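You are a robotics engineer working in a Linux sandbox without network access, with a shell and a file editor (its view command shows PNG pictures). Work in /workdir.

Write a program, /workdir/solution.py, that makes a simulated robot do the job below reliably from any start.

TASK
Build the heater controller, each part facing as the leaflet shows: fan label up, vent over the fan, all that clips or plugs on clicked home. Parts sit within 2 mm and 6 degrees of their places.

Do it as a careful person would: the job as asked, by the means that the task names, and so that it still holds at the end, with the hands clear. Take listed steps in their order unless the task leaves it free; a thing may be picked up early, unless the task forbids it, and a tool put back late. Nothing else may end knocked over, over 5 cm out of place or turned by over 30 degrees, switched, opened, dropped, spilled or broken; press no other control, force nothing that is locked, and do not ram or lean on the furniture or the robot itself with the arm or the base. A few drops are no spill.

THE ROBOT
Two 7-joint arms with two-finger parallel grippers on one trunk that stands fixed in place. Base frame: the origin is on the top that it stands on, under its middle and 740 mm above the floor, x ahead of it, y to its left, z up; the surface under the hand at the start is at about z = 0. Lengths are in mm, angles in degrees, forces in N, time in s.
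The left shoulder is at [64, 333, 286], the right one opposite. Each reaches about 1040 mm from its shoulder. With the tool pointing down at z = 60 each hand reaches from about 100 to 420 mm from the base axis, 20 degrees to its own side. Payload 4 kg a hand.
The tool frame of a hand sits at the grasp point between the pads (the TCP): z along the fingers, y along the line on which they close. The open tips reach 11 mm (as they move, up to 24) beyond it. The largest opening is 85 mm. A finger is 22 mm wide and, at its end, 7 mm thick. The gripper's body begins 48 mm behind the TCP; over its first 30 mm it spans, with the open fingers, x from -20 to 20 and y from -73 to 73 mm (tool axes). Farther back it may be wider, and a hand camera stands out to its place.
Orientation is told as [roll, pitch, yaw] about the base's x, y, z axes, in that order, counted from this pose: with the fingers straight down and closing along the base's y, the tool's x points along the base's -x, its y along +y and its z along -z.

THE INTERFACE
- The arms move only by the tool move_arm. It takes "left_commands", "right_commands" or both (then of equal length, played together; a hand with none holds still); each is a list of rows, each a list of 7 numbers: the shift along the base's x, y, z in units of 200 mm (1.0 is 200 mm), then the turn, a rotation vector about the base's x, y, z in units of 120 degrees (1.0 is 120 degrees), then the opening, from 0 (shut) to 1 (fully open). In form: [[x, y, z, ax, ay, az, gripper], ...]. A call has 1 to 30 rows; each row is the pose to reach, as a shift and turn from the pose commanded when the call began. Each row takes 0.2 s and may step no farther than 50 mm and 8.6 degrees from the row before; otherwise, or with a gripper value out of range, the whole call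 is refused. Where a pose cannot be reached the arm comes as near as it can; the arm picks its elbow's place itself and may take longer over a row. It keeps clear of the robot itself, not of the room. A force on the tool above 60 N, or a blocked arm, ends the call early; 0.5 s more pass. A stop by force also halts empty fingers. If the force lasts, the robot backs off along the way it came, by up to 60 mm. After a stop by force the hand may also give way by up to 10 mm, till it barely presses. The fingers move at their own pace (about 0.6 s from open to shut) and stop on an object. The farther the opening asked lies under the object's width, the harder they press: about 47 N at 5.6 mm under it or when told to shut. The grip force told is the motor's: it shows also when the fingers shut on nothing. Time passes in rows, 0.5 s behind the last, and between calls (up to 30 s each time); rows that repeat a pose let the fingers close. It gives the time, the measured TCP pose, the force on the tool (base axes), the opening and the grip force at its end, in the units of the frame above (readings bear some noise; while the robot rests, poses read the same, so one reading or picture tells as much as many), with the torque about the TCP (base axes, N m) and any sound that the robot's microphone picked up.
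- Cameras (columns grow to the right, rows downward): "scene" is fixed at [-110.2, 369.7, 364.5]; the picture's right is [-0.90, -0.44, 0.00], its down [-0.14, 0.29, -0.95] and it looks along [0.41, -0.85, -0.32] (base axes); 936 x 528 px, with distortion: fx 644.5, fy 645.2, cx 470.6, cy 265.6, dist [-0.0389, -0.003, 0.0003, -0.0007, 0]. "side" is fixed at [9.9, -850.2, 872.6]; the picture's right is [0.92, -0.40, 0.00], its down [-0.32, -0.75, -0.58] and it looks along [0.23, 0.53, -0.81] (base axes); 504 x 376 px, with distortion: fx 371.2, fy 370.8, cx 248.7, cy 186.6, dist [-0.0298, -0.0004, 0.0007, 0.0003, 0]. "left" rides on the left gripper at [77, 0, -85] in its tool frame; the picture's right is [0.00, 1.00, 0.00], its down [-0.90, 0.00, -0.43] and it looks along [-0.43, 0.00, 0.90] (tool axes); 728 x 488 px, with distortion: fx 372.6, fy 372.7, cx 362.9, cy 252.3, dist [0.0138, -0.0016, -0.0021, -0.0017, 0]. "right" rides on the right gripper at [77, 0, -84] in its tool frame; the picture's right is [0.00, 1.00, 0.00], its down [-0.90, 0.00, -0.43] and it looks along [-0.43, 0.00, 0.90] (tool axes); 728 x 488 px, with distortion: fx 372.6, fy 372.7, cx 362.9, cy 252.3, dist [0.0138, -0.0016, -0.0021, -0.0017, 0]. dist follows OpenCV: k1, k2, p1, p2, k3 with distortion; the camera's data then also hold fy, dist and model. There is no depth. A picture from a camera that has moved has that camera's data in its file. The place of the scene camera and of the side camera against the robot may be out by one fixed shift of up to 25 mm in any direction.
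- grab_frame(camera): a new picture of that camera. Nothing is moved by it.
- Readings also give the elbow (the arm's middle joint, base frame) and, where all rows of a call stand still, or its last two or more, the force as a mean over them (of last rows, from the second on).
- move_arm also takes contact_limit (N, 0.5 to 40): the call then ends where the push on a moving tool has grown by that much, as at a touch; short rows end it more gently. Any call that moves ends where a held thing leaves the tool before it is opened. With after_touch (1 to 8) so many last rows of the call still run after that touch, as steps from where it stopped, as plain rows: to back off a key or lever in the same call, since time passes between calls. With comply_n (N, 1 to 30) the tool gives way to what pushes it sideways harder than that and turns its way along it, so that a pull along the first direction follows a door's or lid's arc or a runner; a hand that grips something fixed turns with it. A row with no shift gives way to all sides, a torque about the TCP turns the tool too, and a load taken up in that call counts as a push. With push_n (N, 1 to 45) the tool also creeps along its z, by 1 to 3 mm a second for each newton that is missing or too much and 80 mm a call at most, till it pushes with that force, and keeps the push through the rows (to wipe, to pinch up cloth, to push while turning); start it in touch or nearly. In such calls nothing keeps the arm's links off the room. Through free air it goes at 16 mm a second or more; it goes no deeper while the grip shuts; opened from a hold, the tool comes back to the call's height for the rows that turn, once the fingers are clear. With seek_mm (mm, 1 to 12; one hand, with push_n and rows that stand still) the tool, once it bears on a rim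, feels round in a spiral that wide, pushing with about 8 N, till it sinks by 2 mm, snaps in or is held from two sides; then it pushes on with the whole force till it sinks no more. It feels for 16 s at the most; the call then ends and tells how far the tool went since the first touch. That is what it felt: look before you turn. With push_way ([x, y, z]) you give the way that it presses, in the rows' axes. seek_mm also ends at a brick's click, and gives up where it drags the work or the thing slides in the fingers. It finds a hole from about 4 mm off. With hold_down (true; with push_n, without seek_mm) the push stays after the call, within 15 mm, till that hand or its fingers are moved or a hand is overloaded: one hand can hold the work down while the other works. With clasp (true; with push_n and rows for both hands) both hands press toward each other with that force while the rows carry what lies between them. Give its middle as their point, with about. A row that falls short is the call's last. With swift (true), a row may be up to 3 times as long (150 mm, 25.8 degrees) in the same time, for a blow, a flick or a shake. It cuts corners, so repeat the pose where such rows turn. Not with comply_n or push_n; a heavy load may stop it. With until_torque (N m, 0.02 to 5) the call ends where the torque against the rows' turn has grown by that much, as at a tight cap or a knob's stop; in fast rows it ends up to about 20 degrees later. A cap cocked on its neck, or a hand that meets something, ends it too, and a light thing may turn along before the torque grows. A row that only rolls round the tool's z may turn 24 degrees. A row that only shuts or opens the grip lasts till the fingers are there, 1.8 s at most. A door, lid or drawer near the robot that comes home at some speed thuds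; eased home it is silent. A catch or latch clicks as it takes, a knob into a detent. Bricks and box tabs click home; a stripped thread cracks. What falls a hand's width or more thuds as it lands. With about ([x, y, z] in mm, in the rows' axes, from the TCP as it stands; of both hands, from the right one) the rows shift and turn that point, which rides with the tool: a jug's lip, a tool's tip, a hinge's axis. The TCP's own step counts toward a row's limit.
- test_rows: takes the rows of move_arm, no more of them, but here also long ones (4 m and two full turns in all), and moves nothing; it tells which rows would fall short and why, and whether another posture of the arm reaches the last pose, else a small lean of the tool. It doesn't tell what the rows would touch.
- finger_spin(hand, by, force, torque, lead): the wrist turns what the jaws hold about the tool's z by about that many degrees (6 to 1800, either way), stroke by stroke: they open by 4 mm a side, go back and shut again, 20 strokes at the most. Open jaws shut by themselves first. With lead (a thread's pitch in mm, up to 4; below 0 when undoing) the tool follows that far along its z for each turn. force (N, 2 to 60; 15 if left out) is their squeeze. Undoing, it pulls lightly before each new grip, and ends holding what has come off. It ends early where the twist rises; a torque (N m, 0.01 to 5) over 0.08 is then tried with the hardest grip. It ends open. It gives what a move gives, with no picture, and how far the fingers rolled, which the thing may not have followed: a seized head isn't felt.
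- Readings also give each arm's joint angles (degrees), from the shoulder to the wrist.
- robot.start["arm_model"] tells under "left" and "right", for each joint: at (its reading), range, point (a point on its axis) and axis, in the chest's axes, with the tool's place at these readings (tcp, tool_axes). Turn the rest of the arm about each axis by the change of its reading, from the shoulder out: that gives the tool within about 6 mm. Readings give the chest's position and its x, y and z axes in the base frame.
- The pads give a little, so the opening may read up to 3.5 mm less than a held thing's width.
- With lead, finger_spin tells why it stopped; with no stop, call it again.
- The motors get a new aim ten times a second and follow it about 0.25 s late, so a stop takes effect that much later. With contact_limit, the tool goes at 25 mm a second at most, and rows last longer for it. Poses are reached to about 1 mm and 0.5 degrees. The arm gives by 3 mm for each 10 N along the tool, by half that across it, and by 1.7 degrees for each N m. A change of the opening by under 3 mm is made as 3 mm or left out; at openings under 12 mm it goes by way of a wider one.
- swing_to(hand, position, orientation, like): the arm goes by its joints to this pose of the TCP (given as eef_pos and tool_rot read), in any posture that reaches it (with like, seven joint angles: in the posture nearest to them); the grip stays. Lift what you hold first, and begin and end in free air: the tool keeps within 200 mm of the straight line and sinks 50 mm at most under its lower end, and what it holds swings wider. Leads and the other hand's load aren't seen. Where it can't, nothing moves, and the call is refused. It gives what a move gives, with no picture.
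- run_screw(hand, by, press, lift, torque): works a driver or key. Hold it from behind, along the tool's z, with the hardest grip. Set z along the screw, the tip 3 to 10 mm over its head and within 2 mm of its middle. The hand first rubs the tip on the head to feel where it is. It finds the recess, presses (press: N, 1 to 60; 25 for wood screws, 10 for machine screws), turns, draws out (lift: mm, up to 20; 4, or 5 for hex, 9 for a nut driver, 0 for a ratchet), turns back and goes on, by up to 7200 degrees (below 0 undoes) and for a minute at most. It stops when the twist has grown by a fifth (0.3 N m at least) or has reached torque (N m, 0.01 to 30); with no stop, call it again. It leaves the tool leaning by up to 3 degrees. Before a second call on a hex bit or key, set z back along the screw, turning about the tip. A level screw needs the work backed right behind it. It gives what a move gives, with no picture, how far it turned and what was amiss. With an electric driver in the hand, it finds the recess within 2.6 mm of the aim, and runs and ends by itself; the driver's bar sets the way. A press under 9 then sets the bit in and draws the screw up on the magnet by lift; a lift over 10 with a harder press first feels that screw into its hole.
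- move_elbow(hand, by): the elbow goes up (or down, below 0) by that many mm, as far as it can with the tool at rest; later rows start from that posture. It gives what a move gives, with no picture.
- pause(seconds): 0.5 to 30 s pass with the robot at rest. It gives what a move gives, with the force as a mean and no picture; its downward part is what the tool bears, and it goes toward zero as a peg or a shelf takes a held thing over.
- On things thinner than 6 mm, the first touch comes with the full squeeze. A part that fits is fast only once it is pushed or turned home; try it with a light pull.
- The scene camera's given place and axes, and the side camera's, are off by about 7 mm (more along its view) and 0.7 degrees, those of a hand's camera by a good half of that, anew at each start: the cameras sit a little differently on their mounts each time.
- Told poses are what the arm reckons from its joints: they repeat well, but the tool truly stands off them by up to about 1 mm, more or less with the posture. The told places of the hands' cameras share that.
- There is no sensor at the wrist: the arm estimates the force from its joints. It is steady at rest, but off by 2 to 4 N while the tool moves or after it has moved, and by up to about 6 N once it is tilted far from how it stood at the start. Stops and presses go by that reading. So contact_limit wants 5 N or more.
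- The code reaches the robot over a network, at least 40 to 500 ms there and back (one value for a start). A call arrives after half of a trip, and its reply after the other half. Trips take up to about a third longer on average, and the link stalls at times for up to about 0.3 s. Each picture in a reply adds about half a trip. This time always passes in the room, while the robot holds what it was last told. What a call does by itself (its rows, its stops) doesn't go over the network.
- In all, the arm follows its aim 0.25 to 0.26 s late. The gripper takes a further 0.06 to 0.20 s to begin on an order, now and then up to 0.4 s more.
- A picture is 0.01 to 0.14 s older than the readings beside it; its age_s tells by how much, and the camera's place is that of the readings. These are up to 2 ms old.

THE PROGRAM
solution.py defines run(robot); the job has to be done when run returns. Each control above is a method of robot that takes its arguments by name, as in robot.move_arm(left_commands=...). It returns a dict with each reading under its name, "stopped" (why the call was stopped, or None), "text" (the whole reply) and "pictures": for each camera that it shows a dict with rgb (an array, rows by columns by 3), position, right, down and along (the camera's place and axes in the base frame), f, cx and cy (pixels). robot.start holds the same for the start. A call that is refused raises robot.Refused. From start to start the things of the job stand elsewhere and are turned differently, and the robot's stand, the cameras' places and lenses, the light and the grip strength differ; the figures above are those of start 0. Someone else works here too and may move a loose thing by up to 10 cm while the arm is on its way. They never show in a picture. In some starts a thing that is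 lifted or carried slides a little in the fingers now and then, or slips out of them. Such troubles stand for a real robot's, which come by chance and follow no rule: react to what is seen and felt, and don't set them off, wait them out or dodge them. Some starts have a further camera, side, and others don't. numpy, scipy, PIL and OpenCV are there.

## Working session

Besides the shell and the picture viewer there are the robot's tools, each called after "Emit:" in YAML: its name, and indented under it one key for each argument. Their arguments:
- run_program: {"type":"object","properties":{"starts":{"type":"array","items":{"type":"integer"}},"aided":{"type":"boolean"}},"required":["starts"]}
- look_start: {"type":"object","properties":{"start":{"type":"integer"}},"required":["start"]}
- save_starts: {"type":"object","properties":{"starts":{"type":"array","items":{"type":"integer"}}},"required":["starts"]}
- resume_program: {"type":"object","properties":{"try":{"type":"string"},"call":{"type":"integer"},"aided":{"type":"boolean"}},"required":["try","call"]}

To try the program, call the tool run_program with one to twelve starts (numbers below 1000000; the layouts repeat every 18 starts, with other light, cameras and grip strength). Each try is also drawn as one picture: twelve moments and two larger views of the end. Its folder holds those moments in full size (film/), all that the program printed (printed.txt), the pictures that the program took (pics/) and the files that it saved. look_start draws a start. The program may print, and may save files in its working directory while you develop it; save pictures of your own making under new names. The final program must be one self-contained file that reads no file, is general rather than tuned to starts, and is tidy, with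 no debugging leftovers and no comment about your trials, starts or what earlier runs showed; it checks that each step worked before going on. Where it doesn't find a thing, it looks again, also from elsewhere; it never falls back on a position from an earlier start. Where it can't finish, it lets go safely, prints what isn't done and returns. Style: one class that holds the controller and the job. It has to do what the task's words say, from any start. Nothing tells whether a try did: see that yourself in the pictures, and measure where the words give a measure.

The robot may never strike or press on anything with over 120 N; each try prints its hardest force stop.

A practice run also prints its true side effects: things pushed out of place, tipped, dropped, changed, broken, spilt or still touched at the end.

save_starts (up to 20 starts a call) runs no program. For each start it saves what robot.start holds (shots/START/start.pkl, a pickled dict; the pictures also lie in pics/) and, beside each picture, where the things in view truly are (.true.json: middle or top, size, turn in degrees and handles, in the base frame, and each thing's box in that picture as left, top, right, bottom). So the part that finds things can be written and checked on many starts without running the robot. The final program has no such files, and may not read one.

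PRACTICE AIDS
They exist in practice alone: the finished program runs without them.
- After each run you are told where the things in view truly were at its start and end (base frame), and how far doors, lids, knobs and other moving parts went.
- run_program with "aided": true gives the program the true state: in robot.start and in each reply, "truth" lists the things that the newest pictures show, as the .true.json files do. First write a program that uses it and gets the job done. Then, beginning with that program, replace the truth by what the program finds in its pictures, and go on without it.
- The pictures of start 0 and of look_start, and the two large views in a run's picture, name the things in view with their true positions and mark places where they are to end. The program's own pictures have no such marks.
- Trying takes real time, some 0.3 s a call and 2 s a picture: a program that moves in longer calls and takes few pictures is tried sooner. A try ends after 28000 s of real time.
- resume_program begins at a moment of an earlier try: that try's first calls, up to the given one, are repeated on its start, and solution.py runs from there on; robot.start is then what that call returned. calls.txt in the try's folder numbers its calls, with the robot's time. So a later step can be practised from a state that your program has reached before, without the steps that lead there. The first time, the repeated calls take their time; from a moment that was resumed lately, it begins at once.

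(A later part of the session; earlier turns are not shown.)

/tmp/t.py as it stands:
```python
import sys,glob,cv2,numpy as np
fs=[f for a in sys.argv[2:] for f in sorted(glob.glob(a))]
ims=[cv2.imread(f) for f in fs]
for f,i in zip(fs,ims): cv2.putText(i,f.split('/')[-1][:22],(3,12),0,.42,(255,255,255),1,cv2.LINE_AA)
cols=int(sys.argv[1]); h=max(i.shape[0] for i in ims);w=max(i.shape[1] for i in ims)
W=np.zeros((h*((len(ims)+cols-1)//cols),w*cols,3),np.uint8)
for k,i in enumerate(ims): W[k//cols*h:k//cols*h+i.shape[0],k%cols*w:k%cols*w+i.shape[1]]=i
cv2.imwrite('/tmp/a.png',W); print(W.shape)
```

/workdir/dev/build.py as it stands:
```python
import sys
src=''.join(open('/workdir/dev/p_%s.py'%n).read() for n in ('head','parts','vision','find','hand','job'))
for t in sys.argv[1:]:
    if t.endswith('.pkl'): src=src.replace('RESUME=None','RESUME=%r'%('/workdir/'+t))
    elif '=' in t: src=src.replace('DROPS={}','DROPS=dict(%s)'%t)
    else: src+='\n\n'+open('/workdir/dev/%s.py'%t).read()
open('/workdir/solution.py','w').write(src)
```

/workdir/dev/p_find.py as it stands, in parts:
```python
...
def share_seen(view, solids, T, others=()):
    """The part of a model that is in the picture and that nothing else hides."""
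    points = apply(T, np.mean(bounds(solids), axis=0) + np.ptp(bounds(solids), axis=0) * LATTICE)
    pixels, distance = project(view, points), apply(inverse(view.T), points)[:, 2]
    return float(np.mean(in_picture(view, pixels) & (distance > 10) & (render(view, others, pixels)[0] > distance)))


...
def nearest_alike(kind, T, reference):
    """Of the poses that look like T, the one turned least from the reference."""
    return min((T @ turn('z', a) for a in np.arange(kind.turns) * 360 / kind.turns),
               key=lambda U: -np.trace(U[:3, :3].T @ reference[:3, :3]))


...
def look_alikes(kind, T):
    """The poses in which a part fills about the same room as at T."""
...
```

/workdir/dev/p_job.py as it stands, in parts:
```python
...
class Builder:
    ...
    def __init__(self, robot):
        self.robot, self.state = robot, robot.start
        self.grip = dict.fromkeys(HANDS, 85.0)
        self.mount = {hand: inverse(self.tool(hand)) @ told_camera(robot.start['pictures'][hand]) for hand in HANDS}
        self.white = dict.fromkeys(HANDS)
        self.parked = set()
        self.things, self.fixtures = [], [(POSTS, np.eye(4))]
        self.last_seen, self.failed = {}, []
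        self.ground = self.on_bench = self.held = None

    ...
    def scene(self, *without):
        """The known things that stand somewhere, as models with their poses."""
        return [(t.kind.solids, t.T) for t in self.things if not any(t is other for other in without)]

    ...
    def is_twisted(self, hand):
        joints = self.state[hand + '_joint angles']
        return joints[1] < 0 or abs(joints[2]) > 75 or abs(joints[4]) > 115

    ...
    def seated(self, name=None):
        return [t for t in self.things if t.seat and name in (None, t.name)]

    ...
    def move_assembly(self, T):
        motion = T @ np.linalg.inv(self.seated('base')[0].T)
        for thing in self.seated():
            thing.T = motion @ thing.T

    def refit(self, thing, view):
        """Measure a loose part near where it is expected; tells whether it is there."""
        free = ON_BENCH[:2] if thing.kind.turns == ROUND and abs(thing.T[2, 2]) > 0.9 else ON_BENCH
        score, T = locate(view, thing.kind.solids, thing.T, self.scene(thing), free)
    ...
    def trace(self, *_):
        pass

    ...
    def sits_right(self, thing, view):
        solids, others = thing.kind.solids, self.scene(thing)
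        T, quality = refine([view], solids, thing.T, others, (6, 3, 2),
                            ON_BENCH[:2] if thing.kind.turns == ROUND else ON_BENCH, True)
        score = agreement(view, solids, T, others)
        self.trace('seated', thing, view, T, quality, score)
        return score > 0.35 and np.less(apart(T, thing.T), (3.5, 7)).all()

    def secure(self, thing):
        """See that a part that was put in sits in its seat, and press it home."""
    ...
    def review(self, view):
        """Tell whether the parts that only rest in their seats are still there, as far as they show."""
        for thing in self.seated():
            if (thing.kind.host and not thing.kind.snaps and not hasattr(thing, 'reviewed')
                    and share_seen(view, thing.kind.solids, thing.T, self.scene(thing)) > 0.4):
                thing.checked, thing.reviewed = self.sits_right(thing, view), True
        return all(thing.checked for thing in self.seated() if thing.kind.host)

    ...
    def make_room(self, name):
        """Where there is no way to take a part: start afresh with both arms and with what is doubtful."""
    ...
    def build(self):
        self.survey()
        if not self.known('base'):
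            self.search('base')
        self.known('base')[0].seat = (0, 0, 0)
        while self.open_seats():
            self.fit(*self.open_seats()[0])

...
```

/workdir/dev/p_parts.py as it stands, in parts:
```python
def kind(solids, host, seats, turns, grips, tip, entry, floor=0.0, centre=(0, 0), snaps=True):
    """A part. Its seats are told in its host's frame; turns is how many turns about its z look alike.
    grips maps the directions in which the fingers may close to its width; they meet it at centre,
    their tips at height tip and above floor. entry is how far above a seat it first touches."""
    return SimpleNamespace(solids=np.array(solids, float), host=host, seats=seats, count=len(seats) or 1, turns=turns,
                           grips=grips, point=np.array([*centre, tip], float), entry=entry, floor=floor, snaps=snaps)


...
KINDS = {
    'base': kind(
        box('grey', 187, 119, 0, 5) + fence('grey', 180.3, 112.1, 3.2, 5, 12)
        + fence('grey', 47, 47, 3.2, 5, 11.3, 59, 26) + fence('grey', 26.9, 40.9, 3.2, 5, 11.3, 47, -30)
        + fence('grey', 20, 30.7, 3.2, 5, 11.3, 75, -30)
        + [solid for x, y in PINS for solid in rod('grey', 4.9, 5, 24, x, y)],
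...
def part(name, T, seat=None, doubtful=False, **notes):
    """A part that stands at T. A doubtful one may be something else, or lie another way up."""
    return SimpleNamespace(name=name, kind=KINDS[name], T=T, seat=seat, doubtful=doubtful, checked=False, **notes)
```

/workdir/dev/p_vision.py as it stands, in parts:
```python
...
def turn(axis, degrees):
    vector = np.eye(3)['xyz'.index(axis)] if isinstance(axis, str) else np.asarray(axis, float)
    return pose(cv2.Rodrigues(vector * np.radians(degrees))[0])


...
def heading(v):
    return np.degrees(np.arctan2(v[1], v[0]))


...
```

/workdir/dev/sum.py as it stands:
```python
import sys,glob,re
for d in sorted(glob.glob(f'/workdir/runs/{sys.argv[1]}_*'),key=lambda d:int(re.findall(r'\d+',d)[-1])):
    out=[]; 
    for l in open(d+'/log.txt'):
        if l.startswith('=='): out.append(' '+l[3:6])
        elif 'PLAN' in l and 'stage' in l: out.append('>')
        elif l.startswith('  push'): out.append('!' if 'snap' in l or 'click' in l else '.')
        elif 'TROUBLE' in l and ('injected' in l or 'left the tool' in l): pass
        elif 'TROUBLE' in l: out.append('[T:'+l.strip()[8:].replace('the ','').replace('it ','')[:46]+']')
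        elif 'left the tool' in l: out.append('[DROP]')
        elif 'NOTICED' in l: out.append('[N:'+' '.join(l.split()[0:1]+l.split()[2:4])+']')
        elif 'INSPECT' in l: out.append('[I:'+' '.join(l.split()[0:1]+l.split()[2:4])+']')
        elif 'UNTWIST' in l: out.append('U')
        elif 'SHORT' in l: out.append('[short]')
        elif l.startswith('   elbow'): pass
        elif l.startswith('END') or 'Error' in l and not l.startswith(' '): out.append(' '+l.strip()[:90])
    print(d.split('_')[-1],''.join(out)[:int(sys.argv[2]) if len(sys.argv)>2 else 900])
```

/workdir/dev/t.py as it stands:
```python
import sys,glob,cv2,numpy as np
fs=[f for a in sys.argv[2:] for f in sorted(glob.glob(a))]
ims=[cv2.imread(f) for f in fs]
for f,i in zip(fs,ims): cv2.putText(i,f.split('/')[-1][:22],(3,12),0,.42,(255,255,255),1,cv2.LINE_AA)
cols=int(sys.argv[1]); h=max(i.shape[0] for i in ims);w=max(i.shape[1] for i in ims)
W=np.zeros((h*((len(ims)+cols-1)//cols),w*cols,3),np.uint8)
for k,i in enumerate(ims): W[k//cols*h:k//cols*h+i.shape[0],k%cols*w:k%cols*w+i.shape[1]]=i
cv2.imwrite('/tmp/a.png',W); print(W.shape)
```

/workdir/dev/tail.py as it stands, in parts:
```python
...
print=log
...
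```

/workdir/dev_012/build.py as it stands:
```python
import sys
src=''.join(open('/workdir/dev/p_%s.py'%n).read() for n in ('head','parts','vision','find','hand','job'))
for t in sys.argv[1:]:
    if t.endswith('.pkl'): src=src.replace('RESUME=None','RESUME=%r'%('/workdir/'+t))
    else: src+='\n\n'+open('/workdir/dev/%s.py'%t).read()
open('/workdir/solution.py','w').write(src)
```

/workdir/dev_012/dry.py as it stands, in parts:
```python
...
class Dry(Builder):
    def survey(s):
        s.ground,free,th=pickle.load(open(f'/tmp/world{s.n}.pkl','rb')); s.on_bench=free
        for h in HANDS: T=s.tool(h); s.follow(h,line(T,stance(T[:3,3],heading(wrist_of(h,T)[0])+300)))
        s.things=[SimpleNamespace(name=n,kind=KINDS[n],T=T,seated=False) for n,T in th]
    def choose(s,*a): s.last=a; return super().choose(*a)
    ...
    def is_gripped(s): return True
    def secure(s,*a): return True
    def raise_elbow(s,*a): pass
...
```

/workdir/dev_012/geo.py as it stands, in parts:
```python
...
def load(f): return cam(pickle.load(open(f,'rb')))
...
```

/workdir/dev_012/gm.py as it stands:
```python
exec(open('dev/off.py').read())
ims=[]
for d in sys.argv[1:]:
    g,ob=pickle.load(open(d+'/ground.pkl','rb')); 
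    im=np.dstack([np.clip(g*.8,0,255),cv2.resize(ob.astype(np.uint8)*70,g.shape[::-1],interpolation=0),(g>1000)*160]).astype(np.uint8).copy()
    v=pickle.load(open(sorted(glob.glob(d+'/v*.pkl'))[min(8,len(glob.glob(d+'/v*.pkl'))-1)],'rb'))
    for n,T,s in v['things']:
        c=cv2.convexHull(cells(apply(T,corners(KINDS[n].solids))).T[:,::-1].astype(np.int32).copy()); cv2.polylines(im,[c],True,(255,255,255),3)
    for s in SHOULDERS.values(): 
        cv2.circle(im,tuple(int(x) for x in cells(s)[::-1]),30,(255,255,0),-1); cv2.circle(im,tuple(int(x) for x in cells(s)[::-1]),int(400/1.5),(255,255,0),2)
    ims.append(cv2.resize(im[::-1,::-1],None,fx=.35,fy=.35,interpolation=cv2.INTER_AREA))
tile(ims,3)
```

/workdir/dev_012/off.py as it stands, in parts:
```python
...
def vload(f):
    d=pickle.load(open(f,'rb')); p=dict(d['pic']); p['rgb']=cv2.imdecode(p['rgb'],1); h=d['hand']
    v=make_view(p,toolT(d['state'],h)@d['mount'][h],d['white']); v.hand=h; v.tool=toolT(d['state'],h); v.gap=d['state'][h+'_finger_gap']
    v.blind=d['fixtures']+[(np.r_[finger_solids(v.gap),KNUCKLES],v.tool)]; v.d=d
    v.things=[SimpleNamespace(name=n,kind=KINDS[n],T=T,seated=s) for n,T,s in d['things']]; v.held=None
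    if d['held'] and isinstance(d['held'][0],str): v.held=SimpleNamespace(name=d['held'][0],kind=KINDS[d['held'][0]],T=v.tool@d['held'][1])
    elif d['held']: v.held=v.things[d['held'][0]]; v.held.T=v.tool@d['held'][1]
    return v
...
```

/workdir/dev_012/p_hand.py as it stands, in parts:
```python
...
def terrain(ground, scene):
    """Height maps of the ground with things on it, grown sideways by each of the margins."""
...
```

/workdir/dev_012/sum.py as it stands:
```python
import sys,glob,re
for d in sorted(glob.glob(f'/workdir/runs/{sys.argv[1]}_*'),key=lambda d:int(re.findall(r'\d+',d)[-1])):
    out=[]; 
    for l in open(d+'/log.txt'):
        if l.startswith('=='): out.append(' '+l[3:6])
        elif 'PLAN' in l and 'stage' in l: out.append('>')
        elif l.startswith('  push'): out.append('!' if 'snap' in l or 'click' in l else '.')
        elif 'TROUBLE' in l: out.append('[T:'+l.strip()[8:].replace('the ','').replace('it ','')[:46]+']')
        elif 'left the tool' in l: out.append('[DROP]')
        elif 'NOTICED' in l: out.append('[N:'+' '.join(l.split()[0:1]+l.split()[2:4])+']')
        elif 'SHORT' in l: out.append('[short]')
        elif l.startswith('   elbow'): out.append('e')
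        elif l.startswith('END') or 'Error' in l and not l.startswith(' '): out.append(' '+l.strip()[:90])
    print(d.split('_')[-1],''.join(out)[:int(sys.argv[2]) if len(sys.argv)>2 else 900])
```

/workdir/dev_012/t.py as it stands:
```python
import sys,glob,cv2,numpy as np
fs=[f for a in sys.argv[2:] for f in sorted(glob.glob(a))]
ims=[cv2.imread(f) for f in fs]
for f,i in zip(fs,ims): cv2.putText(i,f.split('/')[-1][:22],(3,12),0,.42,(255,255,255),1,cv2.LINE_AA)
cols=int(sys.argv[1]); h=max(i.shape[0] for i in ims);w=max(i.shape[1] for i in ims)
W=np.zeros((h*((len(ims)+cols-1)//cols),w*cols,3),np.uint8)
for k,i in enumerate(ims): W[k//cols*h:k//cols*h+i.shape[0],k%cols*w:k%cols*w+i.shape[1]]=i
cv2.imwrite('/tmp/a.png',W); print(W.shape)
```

```bash
cd /workdir && python3 - <<'E'
exec(open('/dev/stdin').read()) if 0 else None
def sub(p, *pairs):
    s=open(p).read()
    for a,b in pairs:
        assert s.count(a)==1,(p,s.count(a),a)
        s=s.replace(a,b)
    open(p,'w').write(s)
open('dev/ed.py','w').write('''def sub(p, *pairs):
    s=open(p).read()
    for a,b in pairs:
        assert s.count(a)==1,(p,s.count(a),a)
        s=s.replace(a,b)
    open(p,'w').write(s)
def between(p,a,b,new):
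    s=open(p).read(); i=s.index(a); j=s.index(b,i) if b else len(s)
    open(p,'w').write(s[:i]+new+s[j:])
''')
sub('dev/p_find.py',('''    return min((T @ turn('z', a) for a in np.arange(kind.turns) * 360 / kind.turns),
               key=lambda U: -np.trace(U[:3, :3].T @ reference[:3, :3]))
''','''    M, step = T[:3, :3].T @ reference[:3, :3], 360 / kind.turns
    return T @ turn('z', step * round(heading((M[0, 0] + M[1, 1], M[1, 0] - M[0, 1])) / step))
'''))
sub('dev/p_job.py',('''        for thing in self.seated():
            if (thing.kind.host and not thing.kind.snaps and not hasattr(thing, 'reviewed')
                    and share_seen(view, thing.kind.solids, thing.T, self.scene(thing)) > 0.4):
                thing.checked, thing.reviewed = self.sits_right(thing, view), True
        return all(thing.checked for thing in self.seated() if thing.kind.host)
''','''        resting_parts = [t for t in self.seated() if t.checked and not t.kind.snaps and not self.reviewed
                         and share_seen(view, t.kind.solids, t.T, self.scene(t)) > 0.4]
        for thing in resting_parts:
            thing.checked = self.sits_right(thing, view)
        self.reviewed = True
        return all(thing.checked for thing in resting_parts)
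'''),("self.last_seen, self.failed = {}, []","self.last_seen, self.failed, self.reviewed = {}, [], False"))
sub('dev/dry.py',("SimpleNamespace(name=n,kind=KINDS[n],T=T,seated=False)","part(n,T)"),
("    def secure(s,*a): return True","    def secure(s,t): t.checked=True\n    def review(s,v): return True\n    def is_twisted(s,h): return False\n    def make_room(s,n): raise RuntimeError('no way')"))
sub('dev/off.py',("SimpleNamespace(name=n,kind=KINDS[n],T=T,seated=s)","part(n,T,s)"))
E
python3 -c "
exec(open('dev/off.py').read())
for n,k in KINDS.items():
    t=time.time(); print(n,len(look_alikes(k,np.eye(4))),round(time.time()-t,2),end='; ')"; ls /tmp/world*.pkl | wc -l; timeout 500 python3 dev/dry.py 2; python3 dev/build.py tail spacer=1,board=1,clip=2,relay=1,radio=1,plug=1,fan=1,sensor=1,power=1,hood=1,display=1,knob=2
```

```text
base 4 0.0; spacer 14 0.03; board 4 0.0; clip 14 0.03; relay 2 0.0; radio 8 0.0; plug 4 0.0; fan 2 0.0; sensor 4 0.0; power 4 0.0; hood 4 0.0; display 4 0.0; knob 2 0.0; 10
2: [l90] [r40] [l90] [r25] [l90] [r25] [l90] [r25] FAIL RuntimeError('no spacer is to be seen')Traceback (most recent call last):
  File "<string>", line 1632, in fit
  File "<string>", line 1591, in bring
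  File "<string>", line 1315, in search
RuntimeError: no spacer is to be seen

During handling of the above exception, another exception occurred:

Traceback (most recent call last):
  File "/workdir/dev/dry.py", line 42, in <module>
    try: b.build()
         ~~~~~~~^^
  File "<string>", line 1646, in build
  File "<string>", line 1637, in fit
  File "/workdir/dev/dry.py", line 37, in trace
    if w=='TROUBLE': raise KeyError(a[0])
                     ^^^^^^^^^^^^^^^^^^^^
KeyError: RuntimeError('no spacer is to be seen')

During handling of the above exception, another exception occurred:

Traceback (most recent call last):
  File "/workdir/dev/dry.py", line 44, in <module>
    print('FAIL',e); things,seat=b.last; th=things[0]
                                 ^^^^^^
AttributeError: 'Dry' object has no attribute 'last'
```

```bash
cd /workdir && python3 -c "
import pickle
for n in (0,1,2,3,4,6,8,10,12,14): print(n,len(pickle.load(open(f'/tmp/world{n}.pkl','rb'))[2]),end='; ')"; timeout 500 python3 dev/dry.py 8 2>&1 | tail -5
```

```text
0 21; 1 21; 2 20; 3 21; 4 21; 6 21; 8 21; 10 21; 12 21; 14 21; 8: [l90] spa:r(0) [r25] spa:l(1) spa:l(1) spa:l(1) boa:l(0) cli:l(0) cli:l(1) cli:l(1) cli:l(0) rel:l-45>90(7) rel:l(0) rel:l-39>90(8) rel:l6(2) [l90] rad:r(2) plu:r45>-90(8) plu:r(2) fan:r(0) sen:r(0) pow:r(0) hoo:r(1) [r25] dis:l(1) [l90] kno:r(1) kno:r(0)  sim 377 real 11
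```

Emit:
run_program:
  starts: [2,11,13,15]

```text
start 2: the program ran to its end; ended at 1119 s after 834 calls; force stops 0; side effects: none; picture: runs/015_start2/film.png
truly, at the start (base frame, mm): controller base middle [207.0, 114.0, 13.0], turned -139.0 degrees; controller board middle [400.0, 256.0, 17.0], turned -145.0 degrees; cooling fan middle [152.0, 352.0, 10.0], turned -52.0 degrees; power module middle [-8.0, -88.0, 11.0], turned 170.0 degrees; humidity sensor middle [33.0, 109.0, 12.0], turned 141.0 degrees; board spacer middle [235.0, 329.0, 5.0], turned -17.0 degrees; board spacer middle [99.0, 273.0, 5.0], turned 47.0 degrees; board spacer middle [610.0, 258.0, 5.0], turned -169.0 degrees; board spacer middle [540.0, 165.0, 5.0], turned 115.0 degrees; board clip middle [351.0, 321.0, 6.0], turned -56.0 degrees; board clip middle [95.0, 47.0, 6.0], turned 17.0 degrees; board clip middle [461.0, 215.0, 6.0], turned 69.0 degrees; board clip middle [255.0, 248.0, 6.0], turned -138.0 degrees; relay middle [456.0, 447.0, 8.0], turned 141.0 degrees; relay middle [296.0, 416.0, 8.0], turned 70.0 degrees; radio module middle [619.0, 130.0, 9.0], turned 64.0 degrees
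truly, at the end (base frame, mm): controller base middle [207.0, 114.0, 13.0], turned -139.0 degrees; controller board middle [339.0, 218.0, 12.0], turned -144.0 degrees; cooling fan middle [152.0, 352.0, 10.0], turned -52.0 degrees; power module middle [-8.0, -88.0, 11.0], turned 170.0 degrees; humidity sensor middle [33.0, 109.0, 12.0], turned 141.0 degrees; board spacer middle [249.0, 178.0, 10.0], turned 39.0 degrees; board spacer middle [208.0, 87.0, 10.0], turned 28.0 degrees; board spacer middle [181.0, 118.0, 10.0], turned -90.0 degrees; board spacer middle [276.0, 146.0, 10.0], turned 126.0 degrees; board clip middle [351.0, 321.0, 6.0], turned -56.0 degrees; board clip middle [95.0, 47.0, 6.0], turned 17.0 degrees; board clip middle [461.0, 215.0, 6.0], turned 69.0 degrees; board clip middle [255.0, 248.0, 6.0], turned -138.0 degrees; relay middle [456.0, 447.0, 8.0], turned 141.0 degrees; relay middle [296.0, 416.0, 8.0], turned 70.0 degrees; radio module middle [619.0, 130.0, 9.0], turned 64.0 degrees

start 11: the program ran to its end; ended at 3693 s after 2322 calls; force stops 0; side effects: none; picture: runs/015_start11/film.png
truly, at the start (base frame, mm): controller base middle [325.0, -390.0, 13.0], turned -90.0 degrees; controller board middle [364.0, -178.0, 17.0], turned -67.0 degrees; cooling fan middle [72.0, -507.0, 10.0], turned -75.0 degrees; power module middle [227.0, -556.0, 11.0], turned -113.0 degrees; humidity sensor middle [305.0, -585.0, 12.0], turned -64.0 degrees; board spacer middle [458.0, -472.0, 5.0], turned -78.0 degrees; board spacer middle [349.0, -543.0, 5.0], turned 59.0 degrees; board spacer middle [213.0, -282.0, 5.0], turned 77.0 degrees; board spacer middle [484.0, -245.0, 5.0], turned -110.0 degrees;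 board clip middle [213.0, -112.0, 6.0], turned 122.0 degrees; board clip middle [204.0, -397.0, 6.0], turned 98.0 degrees; board clip middle [160.0, -418.0, 6.0], turned -94.0 degrees; board clip middle [521.0, -109.0, 6.0], turned 5.0 degrees; relay middle [256.0, -87.0, 8.0], turned 137.0 degrees; relay middle [242.0, -168.0, 8.0], turned -134.0 degrees; radio module middle [481.0, -410.0, 9.0], turned 120.0 degrees
truly, at the end (base frame, mm): controller base middle [325.0, -389.0, 13.0], turned -90.0 degrees; controller board middle [361.0, -289.0, 20.0], turned -74.0 degrees; cooling fan middle [72.0, -507.0, 10.0], turned -75.0 degrees; power module middle [227.0, -556.0, 11.0], turned -113.0 degrees; humidity sensor middle [305.0, -585.0, 12.0], turned -64.0 degrees; board spacer middle [346.0, -316.0, 10.0], turned -48.0 degrees; board spacer middle [304.0, -406.0, 10.0], turned -7.0 degrees; board spacer middle [305.0, -317.0, 10.0], turned 77.0 degrees; board spacer middle [347.0, -407.0, 10.0], turned -169.0 degrees; board clip middle [221.0, -211.0, 7.0], turned 173.0 degrees; board clip middle [346.0, -406.0, 23.0], turned 111.0 degrees; board clip middle [304.0, -406.0, 23.0], turned -79.0 degrees; board clip middle [304.0, -316.0, 23.0], turned -14.0 degrees; relay middle [256.0, -87.0, 8.0], turned 137.0 degrees; relay middle [242.0, -168.0, 8.0], turned -134.0 degrees; radio module middle [481.0, -410.0, 9.0], turned 120.0 degrees

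start 13: the program ran to its end; ended at 7660 s after 3777 calls; force stops 0; side effects: none; picture: runs/015_start13/film.png
truly, at the start (base frame, mm): controller base middle [235.0, -423.0, 13.0], turned -93.0 degrees; controller board middle [340.0, -231.0, 17.0], turned -90.0 degrees; cooling fan middle [6.0, -551.0, 10.0], turned -135.0 degrees; power module middle [180.0, -635.0, 11.0], turned 40.0 degrees; humidity sensor middle [301.0, -548.0, 12.0], turned -24.0 degrees; board spacer middle [61.0, -570.0, 5.0], turned -94.0 degrees; board spacer middle [316.0, -100.0, 5.0], turned -112.0 degrees; board spacer middle [276.0, -98.0, 5.0], turned 166.0 degrees; board spacer middle [377.0, -407.0, 5.0], turned -171.0 degrees; board clip middle [418.0, -380.0, 6.0], turned 155.0 degrees; board clip middle [97.0, 21.0, 6.0], turned -89.0 degrees; board clip middle [272.0, -298.0, 6.0], turned -10.0 degrees; board clip middle [377.0, -78.0, 6.0], turned -89.0 degrees; relay middle [195.0, -248.0, 8.0], turned 26.0 degrees; relay middle [402.0, -170.0, 8.0], turned -78.0 degrees; radio module middle [265.0, -229.0, 9.0], turned 68.0 degrees
truly, at the end (base frame, mm): controller base middle [235.0, -423.0, 13.0], turned -93.0 degrees; controller board middle [340.0, -237.0, 17.0], turned -90.0 degrees; cooling fan middle [6.0, -551.0, 10.0], turned -135.0 degrees; power module middle [180.0, -635.0, 11.0], turned 40.0 degrees; humidity sensor middle [301.0, -548.0, 12.0], turned -24.0 degrees; board spacer middle [255.0, -441.0, 10.0], turned -98.0 degrees; board spacer middle [267.0, -209.0, 6.0], turned -115.0 degrees; board spacer middle [260.0, -351.0, 10.0], turned 149.0 degrees; board spacer middle [218.0, -349.0, 10.0], turned -175.0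 degrees; board clip middle [255.0, -441.0, 23.0], turned -104.0 degrees; board clip middle [218.0, -349.0, 23.0], turned -77.0 degrees; board clip middle [260.0, -351.0, 23.0], turned -14.0 degrees; board clip middle [213.0, -438.0, 23.0], turned 145.0 degrees; relay middle [195.0, -248.0, 8.0], turned 26.0 degrees; relay middle [402.0, -170.0, 8.0], turned -78.0 degrees; radio module middle [265.0, -229.0, 9.0], turned 68.0 degrees

start 15: the program ran to its end; ended at 7475 s after 4760 calls; force stops 0; side effects: none; picture: runs/015_start15/film.png
truly, at the start (base frame, mm): controller base middle [299.0, -466.0, 13.0], turned -89.0 degrees; controller board middle [387.0, -207.0, 17.0], turned -87.0 degrees; cooling fan middle [137.0, -488.0, 10.0], turned 1.0 degrees; power module middle [54.0, -548.0, 11.0], turned -34.0 degrees; humidity sensor middle [279.0, -828.0, 12.0], turned 7.0 degrees; board spacer middle [309.0, -38.0, 5.0], turned 99.0 degrees; board spacer middle [456.0, -241.0, 5.0], turned 92.0 degrees; board spacer middle [312.0, -196.0, 5.0], turned -115.0 degrees; board spacer middle [154.0, -265.0, 5.0], turned 77.0 degrees; board clip middle [496.0, -216.0, 6.0], turned 111.0 degrees; board clip middle [281.0, -256.0, 6.0], turned 137.0 degrees; board clip middle [252.0, -301.0, 6.0], turned 14.0 degrees; board clip middle [237.0, -348.0, 6.0], turned 7.0 degrees; relay middle [463.0, -393.0, 8.0], turned -85.0 degrees; relay middle [531.0, -173.0, 8.0], turned 11.0 degrees; radio module middle [229.0, -102.0, 9.0], turned 111.0 degrees
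truly, at the end (base frame, mm): controller base middle [302.0, -466.0, 13.0], turned -89.0 degrees; controller board middle [301.0, -438.0, 19.0], turned -89.0 degrees; cooling fan middle [329.0, -525.0, 15.0], turned -179.0 degrees; power module middle [54.0, -548.0, 11.0], turned -34.0 degrees; humidity sensor middle [295.0, -625.0, 12.0], turned 64.0 degrees; board spacer middle [280.0, -394.0, 10.0], turned 25.0 degrees; board spacer middle [322.0, -393.0, 10.0], turned 70.0 degrees; board spacer middle [281.0, -484.0, 10.0], turned 126.0 degrees; board spacer middle [323.0, -483.0, 10.0], turned 5.0 degrees; board clip middle [235.0, -629.0, 6.0], turned 165.0 degrees; board clip middle [322.0, -393.0, 23.0], turned 153.0 degrees; board clip middle [280.0, -394.0, 23.0], turned -27.0 degrees; board clip middle [323.0, -483.0, 23.0], turned -22.0 degrees; relay middle [301.0, -429.0, 28.0], turned -89.0 degrees; relay middle [301.0, -409.0, 28.0], turned 91.0 degrees; radio module middle [301.0, -450.0, 25.0], turned -90.0 degrees
```

```bash
cd /workdir; python3 dev/sum.py 015 2500
```

```text
start2  spaU[DROP][N:v10 spacer 0.69][I:v13 spacer 0.72]. spa. spa>.. spa>.>.U[DROP][N:v30 spacer 0.52][I:v33 spacer 0.60]. boa[DROP][N:v40 board 0.40][I:v43 board 0.31][N:v46 board 0.39][I:v49 board 0.29][T:left arm was stopped: stopped in row 9 (left h][T:no board is to be seen][T:left arm fell short][T:Traceback (most recent call last):][T:Traceback (most recent call last):][T:Traceback (most recent call last):][T:Traceback (most recent call last):][T:Traceback (most recent call last):][T:Traceback (most recent call last):][T:Traceback (most recent call last):][T:Traceback (most recent call last):][T:Traceback (most recent call last):][T:Traceback (most recent call last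):][T:Traceback (most recent call last):][T:Traceback (most recent call last):][T:Traceback (most recent call last):][T:Traceback (most recent call last):][T:Traceback (most recent call last):][T:Traceback (most recent call last):] GAVE UP Error the board: row 1 steps farther than a row can; nothing moved cli[T:Traceback (most recent call last):][T:Traceback (most recent call last):][T:Traceback (most recent call last):][T:Traceback (most recent call last):][T:Traceback (most recent call last):][T:Traceback (most recent call last):][T:Traceback (most recent call last):][T:Traceback (most recent call last):][T:Traceback (most recent call last):][T:Traceback (most recent call last):][T:Traceback (most recent call last):][T:Traceback (most recent call last):][T:Traceback (most recent call last):][T:Traceback (most recent call last):][T:Traceback (most recent call last):][T:Traceback (most recent call last):][T:Traceback (most recent call last):][T:Traceback (most recent call last):][T:Traceback (most recent call last):][T:Traceback (most recent call last):] GAVE UP Error the clip: row 1 steps farther than a row can; nothing moved cli[T:Traceback (most recent call last):][T:Traceback (most recent call last):][T:Traceback (most recent call last):][T:Traceback (most recent call last):][T:Traceback (most recent call last):][T:Traceback (most recent call last):][T:Traceback (most recent call last):][T:Traceback (most recent call last):][T:Traceback (most recent call last):][T:Traceback (most recent call last):][T:Traceback (most recent call last):][T:Traceback (most recent call last):][T:Traceback (most recent call last):][T:Traceback (most recent call last):][T:Traceback (most recent call last):][T:Traceback (most recent call last):][T:Traceback (most recent call last):][T:Traceback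 (most recent call l
start11  spa[DROP][N:v10 spacer 0.49][I:v13 spacer 0.61]. spa. spa. spa>>.>.>.. boaU[DROP][N:v35 board 0.44][I:v38 board 0.55]UU[I:v41 board 0.61][T:there is no way to take there]UU[I:v44 board 0.60][T:there is no way to take there]UU[I:v47 board 0.61][T:there is no way to take there]UU[I:v50 board 0.60][T:there is no way to take there]UU[I:v53 board 0.60][T:there is no way to take there]UU[I:v56 board 0.60][T:there is no way to take there]UU[I:v59 board 0.60][T:there is no way to take there]UU[I:v62 board 0.61][T:there is no way to take there]UU[I:v65 board 0.60][T:there is no way to take there]UU[I:v68 board 0.61][T:there is no way to take there]UU[I:v71 board 0.61][T:there is no way to take there]UU[I:v74 board 0.60][T:there is no way to take there]UU[I:v77 board 0.61][T:there is no way to take there]UU[I:v80 board 0.61][T:there is no way to take there]UU[I:v83 board 0.61][T:there is no way to take there]UU[I:v86 board 0.61][T:there is no way to take there]UU[I:v89 board 0.61][T:there is no way to take there]UU[I:v92 board 0.60][T:there is no way to take there]UU[I:v95 board 0.61][T:there is no way to take there] GAVE UP Error the board: there is no way to take it there cliUU[I:v97 clip 0.69][I:v100 clip 0.71][I:v103 clip 0.71][I:v106 clip 0.71][T:there is no way to take there]UU[I:v108 clip 0.70][I:v111 clip 0.73][I:v114 clip 0.69][I:v117 clip 0.71][T:there is no way to take there]UU[I:v119 clip 0.73][I:v122 clip 0.72][I:v125 clip 0.70][I:v128 clip 0.70][T:there is no way to take there]UU[I:v130 clip 0.72][I:v133 clip 0.73][I:v136 clip 0.71][I:v139 clip 0.71][T:there is no way to take there]UU[I:v141 clip 0.71][I:v144 clip 0.73][I:v147 clip 0.70][I:v150 clip 0.70][T:there is no way to take there]UU[I:v152 clip 0.73][I:v155 clip 0.70][I:v158 clip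 0.70][I:v161 clip 0.70][T:there is no way to take there]UU[I:v163 clip 0.70][I:v166 clip 0.72][I:v169 clip 0.69][I:v172 clip 0.71][T:there is no way to take there]UU[I:v174 clip 0.70][I:v177 clip 0.73][I:v180 clip 0.71][I:v183 clip 0.69][T:there is no way to take there]UU[I:v185 clip 0.71][I:v188 clip 0.69][I:v191 clip 0.72][I:v194 clip 0.70][T:there is no way to take there]UU[I:v196 clip 0.74][I:v199 clip 0.75][I:v202 clip 0.70][I:v205 clip 0.69][T:there is no way to take there]UU[I:v207 clip 0.74][I:v210 clip 0.72][I:v213 clip 0.71][I:v216 clip 0.72][T:there is no way to take there]UU[I:v218 clip 0.70][I:v221 clip 0.73][I:v224 clip 0.71][I:v227 clip 0.72][T:there is no way to take there]UU[I:v229 clip 0.72][I:v232 cl
start13  spa[DROP][N:v10 spacer 0.61][I:v13 spacer 0.62]. spa. spa. spa>.>[T:there is no free spot for it].U>[DROP][N:v29 spacer 0.55][I:v32 spacer 0.58]UU[I:v35 spacer 0.59][T:there is no way to take there]UU[I:v38 spacer 0.57][T:there is no way to take there]UU[I:v41 spacer 0.57][T:there is no way to take there]UU[I:v44 spacer 0.58][T:there is no way to take there]UU[I:v47 spacer 0.58][T:there is no way to take there]UU[I:v50 spacer 0.58][T:there is no way to take there]UU[I:v53 spacer 0.57][T:there is no way to take there]UU[I:v56 spacer 0.60][T:there is no way to take there]UU[I:v59 spacer 0.56][T:there is no way to take there]UU[I:v62 spacer 0.58][T:there is no way to take there]UU[I:v65 spacer 0.58][T:there is no way to take there]UU[I:v68 spacer 0.58][T:there is no way to take there]UU[I:v71 spacer 0.58][T:there is no way to take there]UU[I:v74 spacer 0.57][T:there is no way to take there]UU[I:v77 spacer 0.57][T:there is no way to take there]UU[I:v80 spacer 0.58][T:there is no way to take there]UU[I:v83 spacer 0.60][T:there is no way to take there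] GAVE UP Error the spacer: there is no way to take it there boa[DROP][T:no board is to be seen][N:v125 board 0.32][I:v128 board 0.04][T:no board is to be seen][T:no board is to be seen][N:v177 hood 0.56][T:no board is to be seen][T:no board is to be seen][T:no board is to be seen][T:no board is to be seen][short][T:left arm fell short][N:v284 board 0.32][I:v287 board 0.04][T:no board is to be seen][T:no board is to be seen][T:no board is to be seen][T:no board is to be seen][T:no board is to be seen][T:no board is to be seen][T:no board is to be seen][T:no board is to be seen][T:no board is to be seen][T:no board is to be seen][T:no board is to be seen] GAVE UP Error the board: no board is to be seen cli! cli[DROP][N:v561 clip 0.54][I:v564 clip 0.67][DROP][N:v566 clip 0.78][I:v569 clip 0.67]! cli! cliUU[I:v578 hood 0.01][I:v581 clip 0.63][T:there is no way to take there]>.>.! rel[short]U IndexError: list index out of range END t 7660.3 real 6445 calls 3777
start15  spa[DROP][N:v10 spacer 0.62][I:v13 spacer 0.64]. spa. spa. spa>.. boa[DROP][N:v30 board 0.44][I:v33 board 0.48]. cli[N:v37 clip 0.68][I:v40 clip 0.67][DROP][N:v42 clip 0.74][I:v45 clip 0.59]! cli[DROP][N:v50 clip 0.79][I:v53 clip 0.65]! cli! cli>........[T:does not go in]........[T:does not go in]........[T:does not go in]........[T:does not go in]........[T:does not go in]........[T:does not go in]........[T:does not go in]........[T:does not go in].[N:v134 sensor 0.51].......[T:does not go in]........[T:does not go in]........[T:does not go in]........[T:does not go in]........[T:does not go in]........[T:does not go in]........[T:does not go in]........[T:does not go in].[T:has slid in fingers]........[T:does not go in] GAVE UP Error the clip: it does not go in. rel>[DROP][N:v220 relay 0.67][I:v223 relay 0.60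]! rel>.>.! rad[DROP][N:v235 radio 0.44][I:v238 radio 0.55].! plu>[DROP][N:v243 plug 0.71][I:v246 plug 0.61]>.! fan[DROP][N:v255 fan 0.67][I:v258 fan 0.59]. sen[I:v264 sensor 0.59][DROP][N:v267 sensor 0.43][I:v270 sensor 0.18][N:v271 sensor 0.42][I:v274 sensor 0.20][N:v275 sensor 0.34][I:v278 sensor 0.21][N:v279 sensor 0.42][I:v282 sensor 0.14][N:v286 sensor 0.49][I:v289 sensor 0.16][N:v293 sensor 0.49][I:v296 sensor 0.10][N:v304 sensor 0.36][I:v307 sensor 0.14][T:no sensor is to be seen][N:v317 sensor 0.30][I:v320 sensor 0.15][N:v321 sensor 0.39][I:v324 sensor 0.17][N:v325 sensor 0.37][I:v328 sensor 0.17][N:v329 sensor 0.40][I:v332 sensor 0.13][N:v336 sensor 0.43][I:v339 sensor 0.13][T:no sensor is to be seen][N:v361 sensor 0.31][I:v364 sensor 0.15][N:v365 sensor 0.36][I:v368 sensor 0.16][N:v371 sensor 0.36][I:v374 sensor 0.14][N:v377 sensor 0.43][I:v380 sensor 0.12][N:v384 sensor 0.45][I:v387 sensor 0.08][N:v391 sensor 0.31][I:v394 sensor 0.09][T:no sensor is to be seen][N:v407 sensor 0.35][I:v410 sensor 0.15][N:v411 sensor 0.34][I:v414 sensor 0.18][N:v415 sensor 0.36][I:v418 sensor 0.17][N:v423 sensor 0.41][I:v426 sensor 0.14][N:v428 sensor 0.39][I:v431 sensor 0.17][N:v437 sensor 0.32][I:v440 sensor 0.08][T:no sensor is to be seen][N:v452 sensor 0.34][I:v455 sensor 0.15][N:v456 sensor 0.37][I:v459 sensor 0.18][N:v462 sensor 0.39][I:v465 sensor 0.06][N:v466 sensor 0.46][I:v469 sensor 0.18][N:v470 sensor 0.41][I:v473 sensor 0.16][N:v477 sensor 0.37][I:v480 sensor 0.18][N:v484 sensor 0.42][I:v487 sensor 0.07][N:v490 sensor 0.42][I:v493 sensor 0.11][N:v501 sensor 0.37][I:v504 sensor 0.18][T:no sensor is to be seen][N:v507 sensor 0.33][I:v510 sensor 
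```

```bash
cd /workdir && python3 - <<'E'
exec(open('dev/ed.py').read())
sub('dev/sum.py',("    print(d.split","""    s=''.join(out); s=re.sub(r'v\\d+ ','',s); out=[re.sub(r'(.{12,}?)\\1{2,}',lambda m:m.group(1)+'{x%d}'%(len(m.group(0))//len(m.group(1))),s[:6000])]
    print(d.split"""))
E
grep -A34 '== board' runs/015_start2/log.txt | grep -v '^  File\|^    ' | cut -c1-260; grep -h runners runs/015*/log.txt
```

```text
== board #312 t=426.5 real=506
 PLAN #313 board right dir=90 tilt=0 cost=0.1 direct spin 0 [391. 249.  40.] -> [221. 125.  42.]
  v37 refit board s=0.63 d [-0.03  0.32  0.  ] -0.04 z 13.05
  INJECT left the tool row 5/10 [246. 148.  82.]
  TROUBLE injected
  v40 NOTICED board 0.40 [320. 204.   9.] up [-0.  0. -1.]
  v43 INSPECT board 0.31 views 3 [319. 203.   9.] up [-0. -0. -1.] was [-0.  0. -1.]
  v46 NOTICED board 0.39 [325. 208.   9.] up [-0.  0. -1.]
  v49 INSPECT board 0.29 views 3 [319. 203.   9.] up [ 0. -0. -1.] was [-0.  0. -1.]
   elbow right t=553.9 [58.5, 36.1, 20.6, 69.7, -12.6, 76.5, -118.9]
   elbow left t=608.1 [-0.3, 25.4, -4.2, 86.5, 1.9, 68.3, -4.0]
   test_rows: left hand would fall short: row 20, 21, 22, 23, 24, 25, 26, 27, 28, 29, 30 (row 20: the arm would meet the other arm; short by 20.0 mm and 3.0 degrees; another posture of the arm reaches the last pose
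   test_rows: left hand would fall short: row 21, 22, 23, 24, 25, 26, 27, 28, 29, 30 (row 21: the arm would meet the other arm; short by 20.0 mm and 2.0 degrees; another posture of the arm reaches the last pose)
   test_rows: left hand would fall short: row 20, 21, 22, 23, 24, 25, 26, 27, 28, 29, 30 (row 20: the arm would meet the other arm; short by 10.0 mm and 1.0 degrees; another posture of the arm reaches the last pose
   test_rows: left hand would fall short: row 22, 23, 24, 25, 26, 27, 28, 29, 30 (row 22: the arm would meet the other arm; short by 29.0 mm and 3.0 degrees; another posture of the arm reaches the last pose)
   #429 t=649.8 {} [379.4, 70.5, 238.3] F [-0.2, 2.6, -0.3] gap 84.8 STOP: stopped in row 9 (left hand): the arm was blocked (hand on the other arm); the commanded pose is now the measu  
  TROUBLE the left arm was stopped: stopped in row 9 (left hand): the arm was blocked (hand on the other arm); the commanded pose is now the measured one
   #431 t=651.7 {} [316.3, 91.9, 202.4] F [0.3, -0.1, 0.0] gap 84.8 STOP: None  
   #435 t=665.0 {} [282.1, 702.4, 223.5] F [0.1, 1.2, -0.9] gap 84.8 STOP: None  
   #436 t=667.0 {} [59.8, 789.5, 230.2] F [0.2, -0.5, -0.9] gap 84.8 STOP: None  
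   elbow left t=668.2 [-71.3, 25.4, 28.1, 90.9, -13.1, 66.8, 8.8]
   #439 t=671.6 {} [268.1, 167.4, 202.4] F [1.0, 2.0, 1.5] gap 85.2 STOP: None  
   #443 t=682.5 {} [230.9, 174.0, 201.9] F [1.9, 0.6, 1.7] gap 85.2 STOP: None  
   #447 t=693.2 {} [45.9, 208.0, 240.2] F [1.2, 1.4, 1.8] gap 85.2 STOP: None  
   #451 t=704.6 {} [82.9, 214.1, 240.1] F [-0.2, 0.9, 2.9] gap 85.2 STOP: None  
   #455 t=717.3 {} [329.0, 248.0, 240.2] F [0.7, 1.4, 0.2] gap 85.2 STOP: None  
   #459 t=728.8 {} [192.4, 75.0, 240.1] F [0.7, 0.3, 1.7] gap 85.2 STOP: None  
   #460 t=733.4 {} [200.6, 296.3, 240.0] F [0.2, 0.1, 2.0] gap 85.2 STOP: None  
   #464 t=742.5 {} [392.5, 103.7, 241.2] F [0.3, 0.8, 1.3] gap 85.2 STOP: None  
   elbow right t=743.7 [40.8, 37.3, -22.5, 68.9, 14.1, 76.5, 117.7]
   #469 t=754.7 {} [416.7, 133.5, 239.8] F [0.5, 1.0, 2.7] gap 85.2 STOP: None  
   #473 t=764.7 {} [205.6, 2.3, 240.1] F [0.7, 1.8, 1.1] gap 85.2 STOP: None  
   #477 t=770.9 {} [230.2, -27.7, 240.1] F [-0.2, 1.4, 0.8] gap 85.2 STOP: None  
   #481 t=780.8 {} [412.7, -34.9, 229.9] F [-0.7, 0.6, 2.7] gap 85.2 STOP: None  
   #483 t=786.1 {} [529.4, 309.2, 240.0] F [-0.7, 0.4, 0.0] gap 84.8 STOP: None  
  runners-up kno0.63@529 kno0.52@637 sen0.48@675
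  runners-up kno0.64@556 kno0.50@676 sen0.46@702
  runners-up kno0.73@547 kno0.49@665
  runners-up kno0.70@561 kno0.55@666 sen0.49@703
```

```bash
cd /workdir && python3 dev/t.py 5 runs/015_start2/o04{0_noticed,1_insp,2_insp,3_insp}.png runs/015_start11/o03{5_noticed,6_insp,7_insp,8_insp}.png runs/015_start15/o03{1,2}_insp.png
```

```text
(840, 2100, 3)
```

View /tmp/a.png

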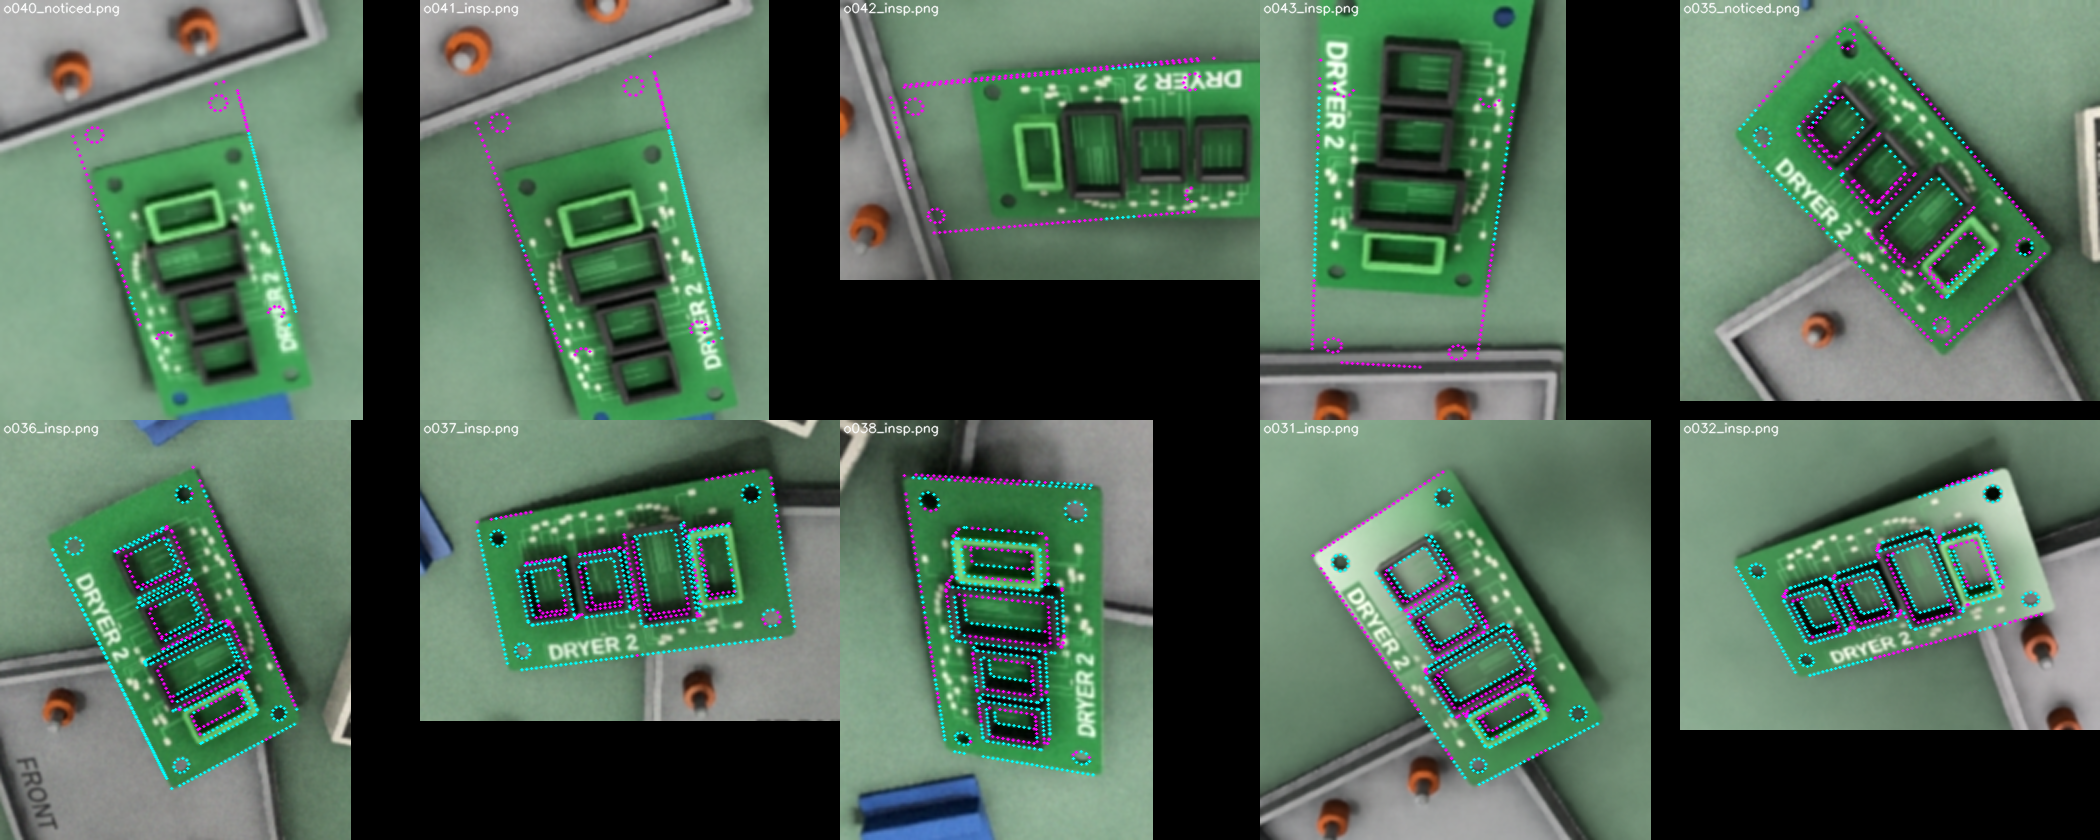

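```bash
cd /workdir && grep -B9 -A16 -m1 'TROUBLE Traceback' runs/015_start2/log.txt | grep -v '~~~\|\^^' | cut -c1-210;  grep -B1 -A40 'the left arm fell short' runs/015_start13/log.txt | head -4 | cut -c1-220; grep -B14 'IndexError' runs/015_start13/log.txt | grep -v '~~~\|\^^' | cut -c1-160 | tail -8
```

```text
   #565 t=933.8 {} [413.0, -33.4, 228.7] F [0.0, 0.3, 2.8] gap 85.2 STOP: None  
   #567 t=936.5 {} [244.3, 662.6, 239.5] F [-0.9, 0.1, 0.4] gap 84.8 STOP: None  
   #571 t=941.4 {} [177.4, 603.9, 240.0] F [0.9, 0.5, 0.6] gap 84.8 STOP: None  
   #575 t=948.3 {} [626.0, 517.1, 240.6] F [-0.5, -0.1, 0.2] gap 84.8 STOP: None  
   #579 t=956.1 {} [650.3, 488.4, 240.0] F [-0.2, 1.3, -0.8] gap 84.8 STOP: None  
  TROUBLE no board is to be seen
   #583 t=965.1 {} [312.2, 77.5, 202.1] F [47.5, 16.2, -3.9] gap 84.8 STOP: None  
  TROUBLE the left arm fell short
   elbow left t=966.6 [19.5, 19.4, -24.0, 106.8, -0.8, 60.2, 11.9]
  TROUBLE Traceback (most recent call last):
  File "solution.py", line 1632, in fit
    self.secure(placed[0]) if placed else self.bring(name, seat)
  File "solution.py", line 1591, in bring
    self.search(name)
  File "solution.py", line 1302, in search
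    for view in self.views_round(start, 150 + np.ptp(bounds(KINDS[name].solids), axis=0).max() / 2):
  File "solution.py", line 1276, in views_round
    view = self.look_at(point, height, used)
  File "solution.py", line 1263, in look_at
    if self.try_travel(hand, P, None if self.held else 85.0):
  File "solution.py", line 1115, in try_travel
    self.follow(hand, poses)
   #1828 t=3656.3 {} [-54.8, -271.7, 320.0] F [1.3, 1.9, 1.7] gap 84.7 STOP: None  ('SHORT', [89.8, 50.5, -43.5, 33.6, 33.0, 102.7, 35.1])
  TROUBLE the left arm fell short
   elbow left t=3664.8 [73.7, 49.7, -4.6, 49.1, 3.5, 81.5, 142.7]
   elbow left t=3680.8 [70.1, 53.4, 15.4, 41.7, -12.5, 86.1, -119.9]
    for plan in sorted((p for t in things for p in self.plans(t, seat)), key=lambda p: p.cost):
  File "solution.py", line 1411, in <genexpr>
    for plan in sorted((p for t in things for p in self.plans(t, seat)), key=lambda p: p.cost):
  File "solution.py", line 1358, in plans
    ends = self.options(kind, self.seat_pose(thing, seat), SEAT_TILTS, maps, 0.35)
  File "solution.py", line 1353, in seat_pose
    return self.seated(thing.kind.host)[0].T @ shift(*seat)
IndexError: list index out of range
```

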